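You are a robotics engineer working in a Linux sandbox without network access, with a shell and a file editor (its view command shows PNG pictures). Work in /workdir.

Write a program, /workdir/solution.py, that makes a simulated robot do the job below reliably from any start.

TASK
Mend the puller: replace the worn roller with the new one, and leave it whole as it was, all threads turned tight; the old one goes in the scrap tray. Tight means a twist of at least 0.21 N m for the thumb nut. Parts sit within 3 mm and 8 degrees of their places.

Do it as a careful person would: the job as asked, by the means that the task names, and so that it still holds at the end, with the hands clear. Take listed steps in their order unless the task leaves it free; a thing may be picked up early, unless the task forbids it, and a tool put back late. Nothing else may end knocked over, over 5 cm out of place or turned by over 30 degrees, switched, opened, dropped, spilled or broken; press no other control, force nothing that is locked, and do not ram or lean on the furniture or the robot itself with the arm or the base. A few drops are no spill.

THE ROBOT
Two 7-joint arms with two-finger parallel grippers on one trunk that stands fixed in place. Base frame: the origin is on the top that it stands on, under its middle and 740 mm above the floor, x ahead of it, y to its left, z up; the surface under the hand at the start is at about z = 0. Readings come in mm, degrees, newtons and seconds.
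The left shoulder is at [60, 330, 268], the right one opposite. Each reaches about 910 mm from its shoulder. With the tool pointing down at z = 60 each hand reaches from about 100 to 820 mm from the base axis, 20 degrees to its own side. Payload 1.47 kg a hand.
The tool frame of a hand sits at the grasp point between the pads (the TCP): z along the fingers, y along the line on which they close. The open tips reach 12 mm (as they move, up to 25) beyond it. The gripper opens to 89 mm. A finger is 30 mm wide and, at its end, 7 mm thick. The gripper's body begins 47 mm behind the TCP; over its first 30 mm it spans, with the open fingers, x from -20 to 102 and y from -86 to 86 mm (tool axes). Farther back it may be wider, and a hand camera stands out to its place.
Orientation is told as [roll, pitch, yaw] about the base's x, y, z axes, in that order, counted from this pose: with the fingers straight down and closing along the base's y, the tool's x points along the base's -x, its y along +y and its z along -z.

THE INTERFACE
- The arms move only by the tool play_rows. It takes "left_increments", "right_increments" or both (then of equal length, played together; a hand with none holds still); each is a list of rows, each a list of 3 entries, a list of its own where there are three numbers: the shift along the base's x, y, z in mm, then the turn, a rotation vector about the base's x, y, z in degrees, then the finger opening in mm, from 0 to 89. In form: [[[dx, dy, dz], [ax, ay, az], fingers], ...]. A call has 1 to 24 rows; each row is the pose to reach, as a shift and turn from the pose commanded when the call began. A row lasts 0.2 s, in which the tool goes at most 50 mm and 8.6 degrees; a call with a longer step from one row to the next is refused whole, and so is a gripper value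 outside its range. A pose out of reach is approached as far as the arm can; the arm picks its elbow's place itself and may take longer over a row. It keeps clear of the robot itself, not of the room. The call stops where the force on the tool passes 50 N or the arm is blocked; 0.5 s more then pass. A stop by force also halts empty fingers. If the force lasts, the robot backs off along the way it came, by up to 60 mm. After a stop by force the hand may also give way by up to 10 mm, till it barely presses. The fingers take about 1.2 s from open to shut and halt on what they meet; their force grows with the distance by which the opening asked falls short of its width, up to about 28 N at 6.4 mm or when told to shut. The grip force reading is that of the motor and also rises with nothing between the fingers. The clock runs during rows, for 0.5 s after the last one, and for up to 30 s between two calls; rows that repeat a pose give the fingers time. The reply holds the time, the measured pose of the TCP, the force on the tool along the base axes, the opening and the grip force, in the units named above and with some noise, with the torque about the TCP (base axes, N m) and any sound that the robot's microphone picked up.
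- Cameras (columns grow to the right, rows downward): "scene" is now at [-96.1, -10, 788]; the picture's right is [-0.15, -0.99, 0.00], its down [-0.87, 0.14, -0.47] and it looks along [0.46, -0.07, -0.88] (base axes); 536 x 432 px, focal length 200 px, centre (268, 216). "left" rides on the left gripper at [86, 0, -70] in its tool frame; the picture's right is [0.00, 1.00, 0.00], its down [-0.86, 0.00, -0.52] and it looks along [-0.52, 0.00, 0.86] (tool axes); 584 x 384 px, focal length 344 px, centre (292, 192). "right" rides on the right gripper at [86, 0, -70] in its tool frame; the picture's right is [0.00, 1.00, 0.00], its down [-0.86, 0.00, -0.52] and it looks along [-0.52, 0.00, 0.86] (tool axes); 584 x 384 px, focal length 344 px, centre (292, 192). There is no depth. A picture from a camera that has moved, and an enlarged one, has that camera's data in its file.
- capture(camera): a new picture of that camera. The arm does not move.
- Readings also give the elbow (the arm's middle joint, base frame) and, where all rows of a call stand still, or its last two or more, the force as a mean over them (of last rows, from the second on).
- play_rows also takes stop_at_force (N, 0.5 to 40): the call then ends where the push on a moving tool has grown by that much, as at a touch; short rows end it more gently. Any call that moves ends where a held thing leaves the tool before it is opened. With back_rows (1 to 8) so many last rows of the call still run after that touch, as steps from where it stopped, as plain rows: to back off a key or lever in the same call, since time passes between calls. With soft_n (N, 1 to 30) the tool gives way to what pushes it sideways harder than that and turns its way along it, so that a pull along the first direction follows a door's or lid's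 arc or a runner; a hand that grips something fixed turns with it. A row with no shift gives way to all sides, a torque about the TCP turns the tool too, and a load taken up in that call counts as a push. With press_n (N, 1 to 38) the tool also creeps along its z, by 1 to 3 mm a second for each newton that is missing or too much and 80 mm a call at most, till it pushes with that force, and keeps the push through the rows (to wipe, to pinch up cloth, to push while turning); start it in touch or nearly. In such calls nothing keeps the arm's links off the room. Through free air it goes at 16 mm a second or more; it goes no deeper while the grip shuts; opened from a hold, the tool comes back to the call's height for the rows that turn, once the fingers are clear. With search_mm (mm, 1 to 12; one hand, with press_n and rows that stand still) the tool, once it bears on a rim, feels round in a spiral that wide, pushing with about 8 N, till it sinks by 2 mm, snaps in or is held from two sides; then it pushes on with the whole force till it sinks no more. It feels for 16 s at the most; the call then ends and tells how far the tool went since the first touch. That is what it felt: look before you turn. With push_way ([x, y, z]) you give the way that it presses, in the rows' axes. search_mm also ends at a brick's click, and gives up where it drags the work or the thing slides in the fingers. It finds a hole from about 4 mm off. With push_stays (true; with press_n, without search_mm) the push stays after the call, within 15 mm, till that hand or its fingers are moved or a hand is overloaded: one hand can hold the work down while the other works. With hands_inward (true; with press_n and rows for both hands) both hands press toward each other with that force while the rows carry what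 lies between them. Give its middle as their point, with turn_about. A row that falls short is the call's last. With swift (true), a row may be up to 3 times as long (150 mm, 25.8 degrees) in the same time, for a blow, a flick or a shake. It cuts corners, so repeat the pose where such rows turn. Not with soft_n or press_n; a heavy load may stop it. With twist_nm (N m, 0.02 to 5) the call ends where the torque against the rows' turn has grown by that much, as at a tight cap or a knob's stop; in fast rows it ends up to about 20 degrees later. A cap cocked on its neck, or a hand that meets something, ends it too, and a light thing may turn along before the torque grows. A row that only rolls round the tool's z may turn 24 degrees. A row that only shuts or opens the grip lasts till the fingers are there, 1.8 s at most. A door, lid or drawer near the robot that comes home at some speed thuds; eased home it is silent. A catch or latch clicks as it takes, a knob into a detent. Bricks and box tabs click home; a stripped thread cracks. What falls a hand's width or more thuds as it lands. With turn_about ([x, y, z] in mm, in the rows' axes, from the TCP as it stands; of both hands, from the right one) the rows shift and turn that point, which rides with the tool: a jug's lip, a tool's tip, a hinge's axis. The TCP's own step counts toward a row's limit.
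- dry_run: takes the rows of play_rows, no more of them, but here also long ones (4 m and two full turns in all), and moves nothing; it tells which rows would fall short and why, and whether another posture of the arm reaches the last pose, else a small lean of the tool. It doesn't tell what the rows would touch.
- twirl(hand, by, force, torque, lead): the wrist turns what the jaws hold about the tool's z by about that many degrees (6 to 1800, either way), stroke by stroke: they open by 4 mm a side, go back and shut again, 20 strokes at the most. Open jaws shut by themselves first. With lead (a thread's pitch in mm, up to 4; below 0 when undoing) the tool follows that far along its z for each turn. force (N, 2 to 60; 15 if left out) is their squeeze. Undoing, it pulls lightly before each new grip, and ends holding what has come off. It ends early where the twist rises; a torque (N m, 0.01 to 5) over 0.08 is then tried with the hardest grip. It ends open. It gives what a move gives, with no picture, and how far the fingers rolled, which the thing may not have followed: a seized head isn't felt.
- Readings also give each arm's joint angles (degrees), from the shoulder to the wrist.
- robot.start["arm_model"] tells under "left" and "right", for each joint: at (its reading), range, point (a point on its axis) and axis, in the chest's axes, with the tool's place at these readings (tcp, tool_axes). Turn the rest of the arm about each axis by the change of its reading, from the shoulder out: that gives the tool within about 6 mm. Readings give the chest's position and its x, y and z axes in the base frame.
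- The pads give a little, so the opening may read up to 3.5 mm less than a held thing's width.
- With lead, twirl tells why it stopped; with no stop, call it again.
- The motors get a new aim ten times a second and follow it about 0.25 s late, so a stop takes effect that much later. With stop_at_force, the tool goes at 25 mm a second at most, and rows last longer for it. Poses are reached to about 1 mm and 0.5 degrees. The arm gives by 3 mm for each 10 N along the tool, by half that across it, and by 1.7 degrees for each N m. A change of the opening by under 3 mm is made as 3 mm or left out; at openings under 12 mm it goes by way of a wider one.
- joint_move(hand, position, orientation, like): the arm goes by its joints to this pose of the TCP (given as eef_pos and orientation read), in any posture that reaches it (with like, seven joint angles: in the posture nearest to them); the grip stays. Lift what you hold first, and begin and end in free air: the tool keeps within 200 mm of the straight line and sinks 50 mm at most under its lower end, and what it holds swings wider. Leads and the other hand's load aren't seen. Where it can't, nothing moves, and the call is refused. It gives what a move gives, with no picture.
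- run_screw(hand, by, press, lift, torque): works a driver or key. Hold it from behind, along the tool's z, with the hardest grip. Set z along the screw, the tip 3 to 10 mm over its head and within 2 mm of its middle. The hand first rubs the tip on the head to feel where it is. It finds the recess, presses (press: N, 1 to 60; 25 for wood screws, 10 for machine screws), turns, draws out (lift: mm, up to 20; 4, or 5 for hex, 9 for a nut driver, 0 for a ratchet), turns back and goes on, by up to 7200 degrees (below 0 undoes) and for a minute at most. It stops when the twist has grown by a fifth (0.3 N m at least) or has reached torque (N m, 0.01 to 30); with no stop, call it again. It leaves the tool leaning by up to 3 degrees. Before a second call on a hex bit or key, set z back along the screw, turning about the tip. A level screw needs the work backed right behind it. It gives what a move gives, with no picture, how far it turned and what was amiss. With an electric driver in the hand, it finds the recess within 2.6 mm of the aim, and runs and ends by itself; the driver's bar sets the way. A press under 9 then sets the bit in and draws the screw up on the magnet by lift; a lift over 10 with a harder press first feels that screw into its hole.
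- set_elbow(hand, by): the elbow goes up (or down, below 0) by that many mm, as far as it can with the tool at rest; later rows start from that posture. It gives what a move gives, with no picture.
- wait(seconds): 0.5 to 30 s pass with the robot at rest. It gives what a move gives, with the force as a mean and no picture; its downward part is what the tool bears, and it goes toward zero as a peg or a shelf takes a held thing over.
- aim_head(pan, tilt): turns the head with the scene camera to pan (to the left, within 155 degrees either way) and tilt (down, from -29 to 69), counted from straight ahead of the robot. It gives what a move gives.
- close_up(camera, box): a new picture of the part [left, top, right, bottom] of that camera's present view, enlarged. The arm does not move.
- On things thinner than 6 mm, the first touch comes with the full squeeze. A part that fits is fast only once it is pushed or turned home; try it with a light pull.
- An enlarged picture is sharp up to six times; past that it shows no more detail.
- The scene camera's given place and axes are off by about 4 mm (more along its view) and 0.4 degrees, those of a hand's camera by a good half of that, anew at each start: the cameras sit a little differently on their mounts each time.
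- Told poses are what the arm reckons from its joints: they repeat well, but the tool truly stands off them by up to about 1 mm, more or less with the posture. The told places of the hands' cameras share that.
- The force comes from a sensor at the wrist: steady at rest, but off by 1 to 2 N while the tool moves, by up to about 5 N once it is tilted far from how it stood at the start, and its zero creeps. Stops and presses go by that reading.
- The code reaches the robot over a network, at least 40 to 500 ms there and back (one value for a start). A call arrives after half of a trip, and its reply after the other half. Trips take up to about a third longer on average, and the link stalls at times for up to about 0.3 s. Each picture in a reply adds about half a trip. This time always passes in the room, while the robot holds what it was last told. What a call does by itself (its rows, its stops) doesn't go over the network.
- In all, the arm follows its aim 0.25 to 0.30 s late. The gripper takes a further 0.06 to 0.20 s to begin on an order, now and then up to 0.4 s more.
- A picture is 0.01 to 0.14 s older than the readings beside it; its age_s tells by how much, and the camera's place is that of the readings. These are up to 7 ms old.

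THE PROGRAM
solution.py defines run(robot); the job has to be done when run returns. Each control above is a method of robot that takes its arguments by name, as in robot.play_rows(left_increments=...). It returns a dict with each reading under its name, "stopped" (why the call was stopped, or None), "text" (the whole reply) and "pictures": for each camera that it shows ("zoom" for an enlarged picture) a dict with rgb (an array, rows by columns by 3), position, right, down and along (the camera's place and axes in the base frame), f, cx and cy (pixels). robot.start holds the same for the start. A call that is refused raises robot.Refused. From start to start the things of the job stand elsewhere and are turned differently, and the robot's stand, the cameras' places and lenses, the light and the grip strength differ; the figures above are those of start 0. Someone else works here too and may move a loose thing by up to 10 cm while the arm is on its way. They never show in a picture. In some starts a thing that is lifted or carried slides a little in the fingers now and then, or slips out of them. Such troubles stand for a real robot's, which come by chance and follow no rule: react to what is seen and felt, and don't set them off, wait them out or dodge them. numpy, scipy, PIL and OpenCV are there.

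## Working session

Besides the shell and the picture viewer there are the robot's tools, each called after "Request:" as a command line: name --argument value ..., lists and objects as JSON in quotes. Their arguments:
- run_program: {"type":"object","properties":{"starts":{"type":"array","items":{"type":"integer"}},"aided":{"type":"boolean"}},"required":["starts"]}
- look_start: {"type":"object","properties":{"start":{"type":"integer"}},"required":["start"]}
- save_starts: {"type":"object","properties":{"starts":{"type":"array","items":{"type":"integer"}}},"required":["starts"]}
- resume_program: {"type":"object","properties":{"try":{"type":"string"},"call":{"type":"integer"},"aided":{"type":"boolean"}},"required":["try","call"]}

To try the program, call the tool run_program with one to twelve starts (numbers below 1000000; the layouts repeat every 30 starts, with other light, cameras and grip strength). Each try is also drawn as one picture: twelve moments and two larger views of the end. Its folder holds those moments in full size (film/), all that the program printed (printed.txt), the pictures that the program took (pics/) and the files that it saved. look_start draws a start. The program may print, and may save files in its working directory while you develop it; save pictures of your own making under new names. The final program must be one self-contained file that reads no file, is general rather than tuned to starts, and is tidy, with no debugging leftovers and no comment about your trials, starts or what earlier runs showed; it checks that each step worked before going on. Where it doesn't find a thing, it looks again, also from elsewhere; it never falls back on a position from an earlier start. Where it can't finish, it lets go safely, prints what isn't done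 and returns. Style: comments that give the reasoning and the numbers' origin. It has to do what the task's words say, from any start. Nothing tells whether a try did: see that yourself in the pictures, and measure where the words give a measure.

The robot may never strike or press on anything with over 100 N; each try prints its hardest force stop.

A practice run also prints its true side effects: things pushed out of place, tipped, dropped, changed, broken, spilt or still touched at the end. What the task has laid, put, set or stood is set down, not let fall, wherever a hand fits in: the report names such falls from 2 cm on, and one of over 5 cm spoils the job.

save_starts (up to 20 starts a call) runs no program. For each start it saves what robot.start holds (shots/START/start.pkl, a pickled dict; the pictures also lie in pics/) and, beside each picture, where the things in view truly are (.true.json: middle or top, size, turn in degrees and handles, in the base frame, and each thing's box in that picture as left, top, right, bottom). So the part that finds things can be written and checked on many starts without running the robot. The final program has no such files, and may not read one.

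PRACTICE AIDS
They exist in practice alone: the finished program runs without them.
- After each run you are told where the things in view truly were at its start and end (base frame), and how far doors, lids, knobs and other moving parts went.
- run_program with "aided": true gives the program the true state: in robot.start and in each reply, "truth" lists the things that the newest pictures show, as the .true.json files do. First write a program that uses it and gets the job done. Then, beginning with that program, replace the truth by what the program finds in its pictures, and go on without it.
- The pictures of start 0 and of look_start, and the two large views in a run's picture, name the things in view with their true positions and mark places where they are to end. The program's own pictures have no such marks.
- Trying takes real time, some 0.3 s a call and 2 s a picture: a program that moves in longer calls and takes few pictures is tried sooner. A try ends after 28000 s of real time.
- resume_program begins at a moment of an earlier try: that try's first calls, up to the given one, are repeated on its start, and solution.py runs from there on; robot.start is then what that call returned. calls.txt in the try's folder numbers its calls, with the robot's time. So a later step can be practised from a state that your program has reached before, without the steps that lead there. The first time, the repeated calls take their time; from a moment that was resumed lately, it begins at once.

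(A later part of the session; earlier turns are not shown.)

```bash
cd /workdir; wc -l src/*; cat src/a_head.py src/b_geom.py src/c_parts.py
```

```text
   15 src/a_head.py
   82 src/b_geom.py
  140 src/c_parts.py
  298 src/d_vision.py
  270 src/e_arm.py
  713 src/f_job.py
 1518 total
"""Mend the film puller: nuts off, bridge off, worn roller to the scrap tray, new roller on,
bridge on, nuts on and tight.

Lengths are in mm and angles in degrees, in the base frame unless said otherwise. The robot
stands on the bench, so the bench is z = 0. Only the sizes of the parts are built in; every
place is measured in pictures.
"""
import functools
import itertools
from dataclasses import dataclass

import cv2
import numpy as np
from scipy.spatial.transform import Rotation


# ------------------------------------------------------------------------------ geometry

UP = np.array([0.0, 0.0, 1.0])


def spin(angle):
    """The turn by this angle about the vertical."""
    return Rotation.from_euler("z", angle, degrees=True)


def pitch(angle):
    """The turn by this angle about y, the line on which the fingers close."""
    return Rotation.from_euler("y", angle, degrees=True)


def wrap(angle, period=360.0):
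    """The angle's equivalent that is nearest to zero."""
    return (angle + period / 2) % period - period / 2


def gap(a, b):
    """Distance between two points as seen from above."""
    return float(np.hypot(a[0] - b[0], a[1] - b[1]))


@dataclass
class Pose:
    """A place and a turn. A part's origin is the middle of its top face, z out of that face.

    A hand's origin is the TCP and its turn is the orientation as the robot tells it, so its
    z points up the wrist, its fingers close along y and its camera stands out towards -x.
    """
    at: np.ndarray
    turn: Rotation

    @staticmethod
    def level(x, y, z, yaw=0.0):
        return Pose(np.array([x, y, z], float), spin(yaw))

    @property
    def yaw(self):
        x = self.turn.apply([1, 0, 0])
        return float(np.degrees(np.arctan2(x[1], x[0])))

    @property
    def axis(self):
        return self.turn.apply(UP)

    @property
    def tilt(self):
        return float(np.degrees(np.arccos(np.clip(self.axis[2], -1, 1))))

    def __mul__(self, other):
        return Pose(self.place(other.at), self.turn * other.turn)

    def inverse(self):
        return Pose(-self.turn.inv().apply(self.at), self.turn.inv())

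    def place(self, points):
        return self.turn.apply(points) + self.at

    def raised(self, by):
        return Pose(self.at + by * UP, self.turn)

    def at_height(self, z):
        return self.raised(z - self.at[2])

    def back(self, by):
        """Drawn back along its own z."""
        return Pose(self.at + by * self.axis, self.turn)

    def spun(self, angle):
        """Turned about its own z."""
        return Pose(self.at, self.turn * spin(angle))

    def nudged(self, step):
        """Shifted by step[:3] and turned by the rotation vector step[3:], in base axes."""
        return Pose(self.at + step[:3], Rotation.from_rotvec(step[3:], degrees=True) * self.turn)


ORIGIN = Pose.level(0, 0, 0)

# ------------------------------------------------------------------------------ the parts
# Sizes are measured in enlarged pictures. An outline is an array of edge samples, each a point
# and the edge's direction there, in the part's own frame.

STUD_X, SHAFT_X = 72.0, 23.0        # along the bridge, from its middle
BRIDGE_TOP, ROLLER_TOP, NUT_TOP = 94.0, 82.0, 110.0     # heights in the whole puller
TRAY_FLOOR = 4.0
PITCH = 1.25                        # M8, right-handed


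def arc(radius, z=0.0, x=0.0, count=32, start=0.0, sweep=360.0):
    a = np.radians(start + sweep * (np.arange(count) + 0.5) / count)
    c, s, one = np.cos(a), np.sin(a), np.ones(count)
    return np.c_[x + radius * c, radius * s, z * one, -s, c, 0 * one]


def line(a, b, count):
    a, b = np.array(a, float), np.array(b, float)
    share = np.linspace(0.1, 0.9, count)[:, None]       # corners are blurred: keep off them
    return np.c_[a + share * (b - a), np.tile((b - a) / np.linalg.norm(b - a), (count, 1))]


def polygon(corners, spacing):
    sides = zip(corners, np.roll(corners, -1, 0))
    return np.vstack([line(a, b, max(3, int(np.linalg.norm(b - a) / spacing))) for a, b in sides])


def rectangle(length, width, z=0.0):
    return np.array([[x * length / 2, y * width / 2, z]
                     for x, y in ((1, 1), (-1, 1), (-1, -1), (1, -1))])


def drum(radius, height):
    """Points round both ends of a cylinder."""
    return np.vstack([arc(radius, z, count=18)[:, :3] for z in (0, -height)])


@dataclass(eq=False)
class Shape:
    """A part as it stands in the puller, or another form in which it can rest."""
    colour: str
    face: np.ndarray        # outline of the top face
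    body: np.ndarray        # points whose hull is the part
    symmetry: float         # it looks the same after this turn; 0 for a round part
    upright = ORIGIN

    def outline(self, eye):
        return self.face

    def turned_like(self, pose, other):
        """Of the poses that look the same as this one, that with the yaw nearest to the other's."""
        turn = wrap(other.yaw - pose.yaw)
        return pose.spun(turn - wrap(turn, self.symmetry) if self.symmetry else turn)

    def pillars(self, pose):
        """Upright cylinders (x, y, radius, top) that stand for it: one, or a fence of them."""
        if self.symmetry < 180:
            return [(*pose.at[:2], self.radius + 2, pose.at[2])]
        halves = np.maximum(np.abs(self.body[:, :2]).max(0) - 6, 0)
        xs, ys = (np.linspace(-half, half, int(half / 7) + 2) for half in halves)
        return [(*pose.place([x, y, 0])[:2], 8, pose.at[2])
                for x in xs for y in ys if abs(x) == xs[-1] or abs(y) == ys[-1]]

    @property
    def grip_turns(self):
        """The turns of the hand at which the fingers can close on it."""
        return range(0, 360, self.symmetry or 30)

    @property
    def height(self):
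        return -self.body[:, 2].min()

    @property
    def radius(self):
        return np.hypot(self.body[:, 0], self.body[:, 1]).max()


class Lying(Shape):
    """A round part on its side. The origin is over its middle and its top face is towards -x.

    It is given as drums (radius, upper and lower end), the widest first, and a ring on both ends.
    """
    grip_turns = range(0, 360, 90)

    def __init__(self, shape, symmetry, ring, *drums):
        self.ring, self.drums = ring, drums
        self.upright = Pose(np.array([-shape.height / 2, 0, -shape.radius]), pitch(-90))
        super().__init__(shape.colour, None, self.upright.place(shape.body), symmetry)

    def outline(self, eye):
        """What shows of the rims from there, and the lines where the sides turn away."""
        eye = self.upright.inverse().place(eye)
        away, edges = gap(eye, ORIGIN.at), []
        for radius, upper, lower in self.drums:
            half = np.degrees(np.arccos(radius / max(away, radius)))
            start = np.degrees(np.arctan2(eye[1], eye[0])) - half
            edges += [arc(radius, end, 0, 16, start, 2 * half) for end in (upper, lower)]
            nearer = upper if eye[2] > (upper + lower) / 2 else lower
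            edges.append(arc(radius, nearer, 0, 16, start + 2 * half, 360 - 2 * half))
            for angle in (start, start + 2 * half):
                rim = spin(angle).apply([radius, 0, 0])
                edges.append(line(rim + upper * UP, rim + lower * UP, int(upper - lower) // 4 + 2))
        if abs(eye[2]) > 0.3 * away:
            edges.append(arc(self.ring, 0 if eye[2] > 0 else lower, count=16))
        edges = np.vstack(edges)
        radius, _, lower = self.drums[0]
        if eye[2] > lower:          # the widest drum hides some of what is under it
            share = (lower - edges[:, 2:3]) / np.maximum(eye[2] - edges[:, 2:3], 1e-6)
            through = edges[:, :2] + share * (eye[:2] - edges[:, :2])
            edges = edges[(share[:, 0] <= 0) | (np.linalg.norm(through, axis=1) > radius)]
        return np.c_[self.upright.place(edges[:, :3]), self.upright.turn.apply(edges[:, 3:])]


class Heap(Shape):
    """The rough bulk of a part that has fallen against something and so fits no other form."""
    grip_turns = range(0, 360, 30)


# A nut is a knurled disc on a collar. A roller's two ends are alike, and so are the bridge's faces.
NUT = Shape("brass", np.vstack([arc(14.05, count=40), arc(4.15, count=24)]), drum(15, 16), 0)
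UPSIDE_DOWN_NUT = Shape("brass", np.vstack([arc(9), arc(4.15, count=24), arc(14.6, -5, count=40)]),
                        NUT.body, 0)
ROLLER = Shape("red", np.vstack([arc(21, -0.45), arc(12.05, count=40),
                                 polygon(arc(6.9, count=6, start=-30)[:, :3], 1.1)]),
               drum(22, 60), 60)
BAR = np.vstack([polygon(rectangle(172, 30), 4)] +
                [arc(5.45, x=x, count=24) for x in (-SHAFT_X, SHAFT_X)])
BRIDGE = Shape("blue", np.vstack([BAR] + [arc(4.6, x=x, count=24) for x in (-STUD_X, STUD_X)]),
               np.vstack([rectangle(length, 30, z) for length in (172, 124, 74, 24)
                          for z in (0, -10)]), 180)
# The whole puller from above: the nuts stand on the bridge and hide its ends.
PULLER = Shape("blue", np.vstack([BAR[np.abs(BAR[:, 0]) < 50]] +
                                 [NUT.face + [x, 0, 16, 0, 0, 0] for x in (-STUD_X, STUD_X)]),
               np.vstack([rectangle(110, 30, z) for z in (0, -10)]), 180)
TRAY = Shape("brass", polygon(rectangle(150, 120), 5),
             np.vstack([rectangle(144, 114, z) for z in (0, -40)]), 180)
# How each can rest on the bench; a quarter turn leads from one form to the one before it.
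FORMS = {NUT: [NUT, Lying(NUT, 360, 4.15, (14.6, 0, -11), (9, -11, -16)), UPSIDE_DOWN_NUT],
         ROLLER: [ROLLER, Lying(ROLLER, 180, 12, (22, 0, -60))], BRIDGE: [BRIDGE], TRAY: [TRAY]}
```

```bash
cd /workdir; cat src/d_vision.py
```

```text
# ------------------------------------------------------------------------------ seeing

# Hue from and to (degrees) and least saturation; the bench's saturation stays under 0.25.
COLOURS = {"blue": (195, 235, 0.40), "brass": (32, 66, 0.40), "red": (-15, 24, 0.33)}
# How far a fit may leave its guess (standard deviations of shift and turn); 0 holds it fixed.
STANDING = np.array([20, 20, 0, 0, 0, 20.0])
IN_FINGERS = np.array([3, 1, 5, 0, 0, 10.0])
ON_PINS = np.array([0.3, 0.3, 5, 0, 0, 10.0])
SEEN = 0.7      # share of the outline met: 0.8 or more by a true part, under 0.6 by other things
BENCH = np.array([[-100, -600], [780, 600]])            # the corners of what the arms reach
MOUNT_ERROR = np.array([3, 3, 3, 0.3, 0.3, 0.3])        # as told for the hand cameras
# A hand camera's told place and axes in the hand's frame.
CAMERA = Pose(np.array([-86, 0, 70.4]), Rotation.from_euler("xz", [148.85, 90], degrees=True))


class View:
    """A picture and its camera; mount corrects the camera by a shift and turn in its own axes."""

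    def __init__(self, picture, mount=np.zeros(6)):
        self.picture, self.mount = picture, mount
        self.rgb = np.ascontiguousarray(picture["rgb"], np.uint8)
        axes = np.array([picture[key] for key in ("right", "down", "along")], float)
        self.eye = np.array(picture["position"], float) + mount[:3] @ axes
        self.axes = Rotation.from_rotvec(mount[3:], degrees=True).as_matrix() @ axes
        self.f = picture["f"]
        self.centre = np.array([picture["cx"], picture["cy"]]) - 0.5    # pixel middles are whole
        self.size = np.array(self.rgb.shape[1::-1])

    @property
    def hand(self):
        """The pose of the hand that carries this camera. Unlike the arm's reading, which strays
        by up to 1.5 mm with the posture, it is rigid with the picture."""
        axes = np.array([self.picture[key] for key in ("right", "down", "along")], float)
        told = Pose(np.array(self.picture["position"], float), Rotation.from_matrix(axes.T))
        return told * CAMERA.inverse()

    def project(self, points):
        local = (np.asarray(points, float) - self.eye) @ self.axes.T
        return local[..., :2] / np.maximum(local[..., 2:], 1.0) * self.f + self.centre

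    def at_height(self, pixel, z):
        ray = np.append((np.asarray(pixel) - self.centre) / self.f, 1.0) @ self.axes
        return self.eye + ray * (z - self.eye[2]) / min(ray[2], -1e-3)

    def scale(self, points):
        """Pixels to the millimetre at these points."""
        return self.f / np.maximum((points - self.eye) @ self.axes[2], 1.0)

    def shows(self, pixels):
        return np.all((pixels > 2) & (pixels < self.size - 3), axis=-1)

    def sample(self, pixels, blur=0.7):
        image = cv2.GaussianBlur(self.rgb.astype(np.float32), (0, 0), blur)
        return cv2.remap(image, pixels.astype(np.float32), None, cv2.INTER_LINEAR,
                         borderMode=cv2.BORDER_REPLICATE)

    def mask(self, colour):
        low, high, saturation = COLOURS[colour]
        h, s, v = cv2.split(cv2.cvtColor(self.rgb.astype(np.float32) / 255, cv2.COLOR_RGB2HSV))
        return ((h - low) % 360 < high - low) & (s > saturation) & (v > 0.13)

    def cover(self, points):
        """The pixels inside the hull of these points."""
        inside = np.zeros(self.rgb.shape[:2], np.uint8)
        pixels = np.clip(self.project(points), -5000, 5000).astype(np.int32)
        return cv2.fillConvexPoly(inside, cv2.convexHull(pixels), 1) > 0

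    def share(self, shape, pose):
        """How much of the part's silhouette has its colour."""
        inside = self.cover(pose.place(shape.body))
        return self.mask(shape.colour)[inside].sum() / max(inside.sum(), 1)

    def hits(self, mask, points):
        """Whether each point is seen within the mask."""
        pixels = self.project(points)
        u, v = np.clip(np.round(pixels).astype(int), 0, self.size - 1).T
        return mask[v, u] & self.shows(pixels)

    def apart(self, a, b):
        """How far apart two points seem, in mm at the first."""
        return np.linalg.norm(self.project(a) - self.project(b)) / self.scale(a)


def find_edges(view, outline, pose, reach):
    """Looks across each edge sample, up to reach mm, for the picture's nearest strong edge.

    Gives the edges' pixels, the directions of search and whether an edge was found.
    """
    points = pose.place(outline[:, :3])
    pixels = view.project(points)
    along = view.project(points + 0.1 * pose.turn.apply(outline[:, 3:])) - pixels
    along /= np.linalg.norm(along, axis=1, keepdims=True) + 1e-9
    across = along[:, ::-1] * [1, -1]
    span = np.maximum(reach * view.scale(points), 2.0)
    ticks = np.linspace(-1, 1, 41)
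    path = pixels[:, None] + (span[:, None] * ticks)[..., None] * across[:, None]
    blur = max(0.7, np.median(span) / 12)
    profile = view.sample(path, blur)
    slope = np.linalg.norm(profile[:, 2:] - profile[:, :-2], axis=2) * 10 / span[:, None]
    peak = (slope[:, 1:-1] >= slope[:, :-2]) & (slope[:, 1:-1] > slope[:, 2:])
    # The root keeps a faint edge in the right place ahead of a strong one farther off.
    best = np.argmax(peak * np.sqrt(slope[:, 1:-1]) * np.exp(-1.5 * ticks[2:-2] ** 2), axis=1)
    rows = np.arange(len(best))
    before, top, after = (slope[rows, best + k] for k in range(3))
    between = np.clip(0.5 * (after - before) / np.maximum(2 * top - before - after, 1e-6), -1, 1)
    offset = span * (ticks[best + 2] + between / 20)
    pixels += offset[:, None] * across
    # An edge of something else runs askew, so the picture changes along the outline as well.
    ends = view.sample(pixels[:, None] + [[-0.5], [0.5]] * along[:, None], blur)
    askew = np.linalg.norm(ends[:, 1] - ends[:, 0], axis=1) > 0.5 * top
    found = peak[rows, best] & (top > 3.0) & ~askew         # grain gives slopes up to 2
    return pixels, across, found & view.shows(pixels)


def fit(views, shape, guess, freedom, mount_freedom=np.zeros(6), reaches=(3, 2, 1.2, 0.8, 0.8)):
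    """Moves the part (and, if let, the camera's mount) till its outline lies on the edges seen.

    Gives the pose, the mount and the share of the outline in view that met an edge.
    """
    sigma = np.r_[freedom, mount_freedom]
    free = np.flatnonzero(sigma)
    state = np.zeros(12)

    def scene(state):
        return (guess * ORIGIN.nudged(state[:6]),
                [View(view.picture, view.mount + state[6:]) for view in views])

    def misfit(state):
        pose, moved = scene(state)
        return np.concatenate([
            ((view.project(pose.place(outline[:, :3])) - pixels) * across).sum(1)
            for view, outline, (pixels, across, _) in zip(moved, outlines, edges)])

    for reach in reaches:
        pose, moved = scene(state)
        outlines = [shape.outline(pose.inverse().place(view.eye)) for view in moved]
        edges = [find_edges(view, outline, pose, reach) for view, outline in zip(moved, outlines)]
        found = np.concatenate([edge[2] for edge in edges])
        slack = np.concatenate([
            np.maximum(0.25 * reach * view.scale(pose.place(outline[:, :3])), 0.5)
            for view, outline in zip(moved, outlines)])
        for _ in range(3):
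            miss = misfit(state) / slack
            slopes = np.stack([(misfit(state + 0.01 * np.eye(12)[k]) / slack - miss) / 0.01
                               for k in free], 1)
            weight = found / (1 + miss ** 2) ** 2       # stray edges count for little
            normal = (slopes.T * weight) @ slopes + np.diag(sigma[free] ** -2.0)
            state[free] -= np.linalg.solve(normal, slopes.T @ (weight * miss)
                                           + state[free] / sigma[free] ** 2)
    pose, moved = scene(state)
    shown = np.concatenate([view.shows(edge[0]) for view, edge in zip(moved, edges)])
    met = found & (np.abs(misfit(state)) < 2 * slack)
    # A part that is mostly out of the picture must not pass on the rest.
    return pose, moved[0].mount, met.sum() / max(shown.sum(), 0.6 * len(shown))


def fit_height(view, shape, guess, rises, freedom):
    """The pose of a part that may be higher than guessed by any of the rises; None if not seen."""
    fits = [fit([view], shape, guess.raised(rise), freedom) for rise in rises]
    pose, _, quality = max(fits, key=lambda result: result[2])
    return pose if quality > SEEN else None


def propose(view, shape, near, reach, count=6):
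    """Likely poses of a part whose face lies in the plane of near, within reach of it.

    The picture is redrawn square-on to that plane, where the outline has one size throughout,
    and the directions of its edges are matched; glare and colour cast leave those alone.
    """
    step = max(shape.radius / 50, reach / 150, 0.7)
    eye = near.inverse().place(view.eye)
    templates = []
    for yaw in np.arange(0, shape.symmetry or 1, np.degrees(2.5 * step / shape.radius)):
        outline = shape.outline(spin(-yaw).apply(eye))
        # Edges off the plane are drawn where the camera sees them against it.
        starts, ends = (spin(yaw).apply(outline[:, :3] + k * outline[:, 3:]) - eye
                        for k in (0, 0.1))
        starts, ends = (eye[:2] - p[:, :2] * eye[2] / p[:, 2:] for p in (starts, ends))
        along = (ends - starts) @ [1, 1j]
        templates.append((yaw, np.round(starts / step).astype(int), -np.exp(2j * np.angle(along))))
    rim = max(np.abs(cells).max() for _, cells, _ in templates)
    half = int(reach / step) + rim
    x, y = np.meshgrid(*[np.arange(-half, half + 1) * step] * 2)
    pixels = view.project(near.place(np.c_[x.ravel(), y.ravel(), np.zeros(x.size)]))
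    pixels = pixels.reshape(*x.shape, 2)
    image = view.sample(pixels, max(0.7, 0.5 * step * view.scale(near.at)))
    slope = (cv2.Sobel(image, -1, 1, 0) + 1j * cv2.Sobel(image, -1, 0, 1)) / 8
    doubled = (slope ** 2).sum(2)       # the doubled angle is the same for both signs of an edge
    doubled *= view.shows(pixels) / (np.abs(doubled) + 6.0 ** 2)
    directions = cv2.GaussianBlur(np.dstack([doubled.real, doubled.imag]).astype(np.float32),
                                  (0, 0), 0.8)
    scores = []
    for _, cells, wanted in templates:
        template = np.zeros((2 * rim + 1, 2 * rim + 1, 2), np.float32)
        np.add.at(template, (cells[:, 1] + rim, cells[:, 0] + rim), np.c_[wanted.real, wanted.imag])
        scores.append(cv2.matchTemplate(directions, template, cv2.TM_CCORR))
    score, turn = np.max(scores, 0), np.argmax(scores, 0)
    poses = []
    for _ in range(count):
        v, u = np.unravel_index(np.argmax(score), score.shape)
        place = (np.array([u, v]) - (half - rim)) * step
        poses.append(near * Pose.level(*place, 0, templates[turn[v, u]][0]))
        cv2.circle(score, (int(u), int(v)), int(10 / step) + 1, -1, -1)
    return poses


def recognise(view, forms, near, reach, accept):
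    """The part's form and pose, or None; near is a pose of the first form.

    A nut's forms share some edges, so the one with most edges met over edges missed is taken.
    """
    found = []
    for form in forms:
        for guess in propose(view, form, near.raised(form.height - forms[0].height), reach):
            # Glare can bleach a top face, all but its rim; a curved side keeps most of its colour.
            if view.share(form, guess) > (0.2 if isinstance(form, Lying) else 0.03):
                pose, _, quality = fit([view], form, guess, STANDING)
                if quality > SEEN and accept(view, form, pose):
                    count = len(form.outline(pose.inverse().place(view.eye)))
                    found.append(((quality - 0.5) * count, (form, pose)))
                    break
    return max(found, key=lambda entry: entry[0])[1] if found else None


def carve(views, shape, near, others):
    """The heap near there that has the part's colour from all sides, and its pose; or None.

    The others are points round each known thing of a like colour, which is left out.
    """
    points = np.mgrid[-120:121:3, -120:121:3, 2:150:3].reshape(3, -1).T + near.at * [1, 1, 0]
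    votes = 0
    for view in views:
        mask = cv2.morphologyEx(view.mask(shape.colour).astype(np.uint8), cv2.MORPH_CLOSE,
                                np.ones((7, 7))) > 0        # fills in bores and glints
        for other in others:
            mask &= ~view.cover(other)
        votes = votes + view.hits(mask, points)
    for needed in range(len(views), 1, -1):                 # the puller may hide it from one side
        cloud = points[votes >= needed]
        if len(cloud) * 3 ** 3 > 4000:                      # half a nut's volume
            cloud = cloud[np.linalg.norm(cloud - np.median(cloud, 0), axis=1) < shape.radius + 20]
            if len(cloud) * 3 ** 3 > 4000:
                middle = cloud.mean(0)
                x, y = np.linalg.eigh(np.cov(cloud[:, :2].T))[1][:, 1]      # its long way
                pose = Pose.level(*middle, np.degrees(np.arctan2(y, x)))
                body = pose.inverse().place(cloud[::len(cloud) // 200 + 1])
                half = -body[:, 2].min()
                return Heap(shape.colour, None, body - half * UP, 180), pose.raised(half)
    return None


def patches(view, shape, top):
    """Places on the bench that show the part's colour, the likeliest in size first."""
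    mask = cv2.dilate(view.mask(shape.colour).astype(np.uint8), np.ones((3, 3)))    # joins rims
    _, _, stats, middles = cv2.connectedComponentsWithStats(mask)
    found = []
    for area, middle in zip(stats[1:, cv2.CC_STAT_AREA], middles[1:]):
        at = view.at_height(middle, top - shape.height / 2)
        if area > 12 and BENCH[0, 0] < at[0] < BENCH[1, 0] and abs(at[1]) < BENCH[1, 1]:
            pose = Pose.level(at[0], at[1], top)
            ratio = area / max(view.cover(pose.place(shape.body)).sum(), 1)
            if 0.12 < ratio < 5:
                found.append((abs(np.log(ratio)), pose))
    return [pose for _, pose in sorted(found, key=lambda entry: entry[0])]


def redness(view, roller, depth):
    """How much is red of the roller's side that faces the camera, this far under its top."""
    eye = roller.inverse().place(view.eye)
    facing = np.degrees(np.arctan2(eye[1], eye[0]))
    side = roller.place(arc(22, -depth, start=facing - 50, sweep=100)[:, :3])
    return view.hits(view.mask("red"), side).mean()


def find_leaflet(view):
    """The middle of the leaflet's foot, with y pointing behind it; None if there is none.

    Paper is warmer in tint than the bench. Drawn onto the bench's plane, the leaflet's patch
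    has the foot as its nearest long side.
    """
    step = 3.0
    x, y = np.meshgrid(np.arange(0, 900, step), np.arange(-600, 600, step))
    image = view.sample(view.project(np.dstack([x, y, 0 * x]))) + 1
    bench = np.median(image[(x > 100) & (x < 450) & (np.abs(y) < 350)], 0)
    r, g, b = np.moveaxis(image / bench, 2, 0)
    paper = (r > 1.07 * g) & (g > 0.95) & (np.abs(b / g - 1) < 0.18)
    _, labels, stats, middles = cv2.connectedComponentsWithStats(paper.astype(np.uint8))
    area = stats[:, cv2.CC_STAT_AREA] * step ** 2 * (middles[:, 0] * step > 400)    # not an arm
    area[0] = 0
    if area.max() < 150 ** 2:
        return None
    inside = labels == np.argmax(area)
    hull = cv2.convexHull(np.c_[x[inside], y[inside]].astype(np.float32))
    corners = cv2.approxPolyDP(hull, 12, True)[:, 0]
    sides = [(a, b) for a, b in zip(corners, np.roll(corners, -1, 0)) if gap(a, b) > 150]
    a, b = sorted(min(sides, key=lambda side: side[0][0] + side[1][0]), key=lambda p: -p[1])
    return Pose.level(*(a + b) / 2, 0, np.degrees(np.arctan2(*(b - a)[::-1])))
```

```bash
cd /workdir; cat src/e_arm.py
```

```text
# ------------------------------------------------------------------------------ moving

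CLEAR = 122.0       # a carried part's underside passes 12 mm over the puller
HOVER = 180.0       # the TCP's height for a look round; the whole puller is then in the picture
PARKED = 330.0      # over the leaflet's top
TIPS = 25.0         # the fingers reach this far beyond the TCP
TOUCH = 4.0         # N; twice the force reading's error in motion
FIRM = 11.0         # N; more than a roller's friction on its hexagon, half of what the grip holds
GIVE = 0.15         # mm a newton, by which the arm yields across the tool


class Failure(Exception):
    """A step cannot be done."""


class Dropped(Exception):
    """The part that is the argument is not in the fingers, where it should be."""


@dataclass
class Grip:
    part: "Part"
    form: Shape             # in which it is to be set down
    held: Pose              # the pose of that form in the hand's frame
    width: float            # between the fingers

    @property
    def opening(self):
        return min(self.width + 20, 89)


class Arm:
    """One arm. Rows count from the commanded pose, so that is kept here as the aim."""

    def __init__(self, robot, side):
        self.robot, self.side = robot, side
        self.sign = 1 if side == "left" else -1
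        self.reply = robot.start
        self.shoulder = np.add(self.reply["chest position"],
                               self.reply["arm_model"][side]["point"][0])
        self.aim = self.pose
        self.opening = 89.0
        self.load = None            # the grip on what it holds
        self.parked = None          # the shoulder's swivel while it is parked
        self.mount = np.zeros(6)    # the camera's error

    def read(self, name):
        return np.array(self.reply[f"{self.side}_{name}"], float)

    @property
    def pose(self):
        return Pose(self.read("eef_pos"),
                    Rotation.from_euler("xyz", self.read("orientation"), degrees=True))

    def polar(self, at):
        x, y = at[:2] - self.shoulder[:2]
        return np.hypot(x, y), np.degrees(np.arctan2(y, x))

    def wrist(self, pose):
        """The hand's yaw from the line out of the shoulder. The last joint is in the middle of
        its range at 180 and cannot pass through 0."""
        return (pose.yaw - self.polar(pose.at)[1]) % 360

    def hand_at(self, at, wrist):
        return Pose.level(*at, self.polar(at)[1] + wrist)

    def along(self, pose):
        """The hand's pose there with the fingers closing across its x, the easier way round."""
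        hands = [Pose.level(*pose.at, pose.yaw + turn) for turn in (0, 180)]
        return min(hands, key=lambda hand: abs(self.wrist(hand) - 180))

    def route(self, start, goal):
        """Poses a row apart on a nearly straight line that keeps off the arm's own foot, turning
        the way that the wrist can. A load goes at 100 mm a second, so that it does not fly far
        if it slips."""
        def coordinates(pose, wrist):
            lean = (spin(-pose.yaw) * pose.turn).as_rotvec(degrees=True)
            return np.r_[pose.at, self.polar(pose.at)[1], wrist, lean]

        def trace(count):
            poses = []
            for *at, bearing, wrist, a, b, c in np.linspace(first, last, count + 1):
                radius = max(gap(at, self.shoulder), nearest)
                x, y, _ = self.shoulder + spin(bearing).apply([radius, 0, 0])
                lean = ORIGIN.nudged([0, 0, 0, a, b, c])
                poses.append(Pose.level(x, y, at[2], bearing + wrist) * lean)
            return poses

        joint = 180 + self.sign * self.read("joint angles")[6]
        first = coordinates(start, joint + wrap(self.wrist(start) - joint))
        last = coordinates(goal, self.wrist(goal))
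        nearest = min(gap(start.at, self.shoulder), gap(goal.at, self.shoulder), 300)
        trial = trace(20)
        strides = [a.inverse() * b for a, b in zip(trial, trial[1:])]
        rows = max(max(np.linalg.norm(stride.at) / (20 if self.load else 35),
                       np.degrees(stride.turn.magnitude()) / 7.5) for stride in strides)
        return trace(int(20 * rows) + 1)[1:]

    def steps(self, poses):
        """The poses as shifts and rotation vectors from the aim, running on past half a turn."""
        steps, last = [], np.zeros(3)
        for pose in poses:
            turn = (pose.turn * self.aim.turn.inv()).as_rotvec(degrees=True)
            if np.linalg.norm(turn - last) > 180:
                turn *= 1 - 360 / np.linalg.norm(turn)
            steps.append(np.r_[pose.at - self.aim.at, turn])
            last = turn
        return steps

    def rows(self, steps):
        return {f"{self.side}_increments":
                [[step[:3].tolist(), step[3:].tolist(), float(self.opening)] for step in steps]}

    def play(self, steps, **options):
        """Plays the steps (shift and rotation vector each) and tells why they stopped, if so."""
        self.reply = self.robot.play_rows(**self.rows(steps), **options)
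        self.aim, self.parked = self.aim.nudged(steps[-1]), None
        if self.reply["stopped"] or np.linalg.norm(self.aim.at - self.pose.at) > 5:
            self.aim = self.pose
        if self.load and not self.holds(self.load):
            part, self.load = self.load.part, None
            raise Dropped(part)
        return self.reply["stopped"]

    def holds(self, grip):
        return -6 < self.read("grip_width") - grip.width < 3    # the pads give up to 3.5 mm

    def reaches(self, goals):
        """Whether the arm can go through these poses in turn."""
        routes = [self.route(a, b) for a, b in zip([self.aim] + goals, goals)]
        stride = sum(map(len, routes)) // (24 - len(routes)) + 1
        poses = [pose for route in routes for pose in route[::-stride][::-1]]
        try:
            return "fall short" not in self.robot.dry_run(**self.rows(self.steps(poses)))["text"]
        except self.robot.Refused:
            return False

    def go(self, *goals):
        """A move through free air."""
        for goal in goals:
            poses = self.route(self.aim, goal)
            for first in range(0, len(poses), 24):
                stopped = self.play(self.steps(poses[first:first + 24]))
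                if stopped:
                    raise Failure(f"the {self.side} arm was {stopped}")
                miss = self.steps(poses[first:first + 24][-1:])[0] - self.steps([self.pose])[0]
                if np.linalg.norm(miss) > 5:
                    self.aim = self.pose
                    raise Failure(f"the {self.side} arm does not reach {goal.at.round()}")
            # Each move lands 0.3 mm off at random, so readings only nudge the aim.
            self.aim = self.aim.nudged(0.3 * self.steps([self.pose])[0])

    def rise(self, z=HOVER):
        """Goes straight up to that height, or as far as the arm reaches."""
        if self.aim.at[2] < z - 2:
            stopped = self.play(self.steps(self.route(self.aim, self.aim.at_height(z))))
            if stopped:
                raise Failure(f"the {self.side} arm was {stopped}")

    def park(self, swivel=0.0):
        """Out to the side and out of the head camera's way.

        The upper arm stands upright there, so the first joint can turn on by the swivel while
        the third turns back. That swings the shoulder's housing away from the other arm's work.
        """
        out = spin(70 * self.sign).apply([440, 0, PARKED])
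        place = self.hand_at(self.shoulder * [1, 1, 0] + out, 180)
        if self.parked is None:
            self.rise(PARKED)
            self.go(place)
        if self.parked != swivel:
            self.reply = self.robot.joint_move(
                hand=self.side, position=place.at.tolist(), orientation=[0, 0, place.yaw],
                like=[-70 - swivel, 0, swivel, 100, 0, 80, 0])
            self.aim, self.parked = place, swivel

    def feel(self, way, slow=0.0, force=TOUCH):
        """Moves by this shift, the last slow mm at 5 mm a second; tells whether it touched."""
        length = np.linalg.norm(way)
        fast = max(length - slow, 0)
        marks = np.r_[np.linspace(0, fast, int(np.ceil(fast / 45)) + 1)[1:],
                      np.linspace(fast, length, min(int(np.ceil(length - fast)), 18) + 1)[1:]]
        steps = [np.r_[way * mark / length, 0, 0, 0] for mark in marks]
        return bool(steps and self.play(steps, stop_at_force=force))

    def give_way(self):
        """Follows a push from the side, such as a pin's on a part that slides along it."""
        self.play([np.r_[GIVE * self.read("contact_force")[:2], 0, 0, 0, 0]])

    def sink(self, goal, slow=0.0, beyond=0.0, way=-UP, force=TOUCH):
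        """Goes along the way as far as the goal, and feels on for beyond mm; tells how far
        short of the goal the hand was held up.

        A stop may be only a chamfer pushing the part aside, so the hand gives way and goes on
        for as long as it gains.
        """
        left = (goal.at - self.pose.at) @ way
        while True:
            length = (goal.at - self.aim.at) @ way + beyond
            touched = self.feel(length * way, slow + beyond, force)
            before, left = left, (goal.at - self.pose.at) @ way
            if not touched or left < 1 or before - left < 0.7:
                return left
            self.give_way()

    def roll(self, angle, rise=0.0, **options):
        """Turns the hand about the vertical, at the 24 degrees a row that pure rolls may take."""
        count = int(abs(angle) / 23.9) + 1
        return self.play([np.array([0, 0, rise, 0, 0, angle]) * (k + 1) / count
                          for k in range(count)], **options)

    def fingers(self, opening):
        self.load = None
        if opening != self.opening:
            self.opening = opening
            self.play([np.zeros(6)])

    def grip(self, grip):
        """Shuts the fingers; opens them again if they meet something else or nothing."""
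        self.fingers(0.0)
        if isinstance(grip.form, Heap) and self.read("grip_width") > 7:     # the bridge is 10 thick
            grip.width = float(self.read("grip_width"))
        if self.holds(grip):
            self.load = grip
        else:
            self.fingers(grip.opening)
        return self.load is not None

    def let_go(self):
        self.fingers(self.load.opening)
        self.rise()

    def view(self):
        return View(self.robot.capture(camera=self.side)["pictures"][self.side], self.mount)


def enlarge(robot, camera, view, pose, radius):
    """A close-up of the part of the camera's whole view that shows this much round the pose."""
    pixels = view.project(pose.place(rectangle(2 * radius, 2 * radius)))
    middle = (pixels.min(0) + pixels.max(0)) / 2
    half = view.size / 2 * np.clip((np.ptp(pixels, axis=0) / view.size).max(), 1 / 6, 1)
    middle = np.clip(middle, half, view.size - half)
    box = [int(round(value)) for value in (*(middle - half), *(middle + half))]
    return View(robot.close_up(camera=camera, box=box)["pictures"]["zoom"], view.mount)


def above(hand):
    """The hand drawn back along its fingers to the height for a look round."""
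    return hand.back((HOVER - hand.at[2]) / hand.axis[2])


@functools.cache
def hand_points(opening):
    """Points that fill the finger tips, their links, the camera's bracket and the wrist."""
    boxes = [((-15, 15), opening / 2 + 12, (-TIPS, 5)), ((-20, 20), opening / 2 + 41, (5, 47)),
             ((-102, 20), 45, (47, 110)), ((-45, 45), 45, (110, 290))]
    return np.array([point for x, half, z in boxes for point in itertools.product(
        *[np.linspace(a, b, int((b - a) / 20) + 2) for a, b in (x, (-half, half), z)])])


def clearance(points, pillars):
    """The least distance between the points and the upright pillars (x, y, radius, top), up to
    100 mm; below zero where they meet."""
    near = pillars[np.all(np.abs(pillars[:, :2] - points[:, :2].mean(0))
                          < np.ptp(points[:, :2], axis=0) + pillars[:, 2:3] + 100, axis=1)]
    x, y, z = points.T[..., None]
    beside = np.hypot(x - near[:, 0], y - near[:, 1]) - near[:, 2]
    return np.maximum(beside, z - near[:, 3]).min(initial=100)
```

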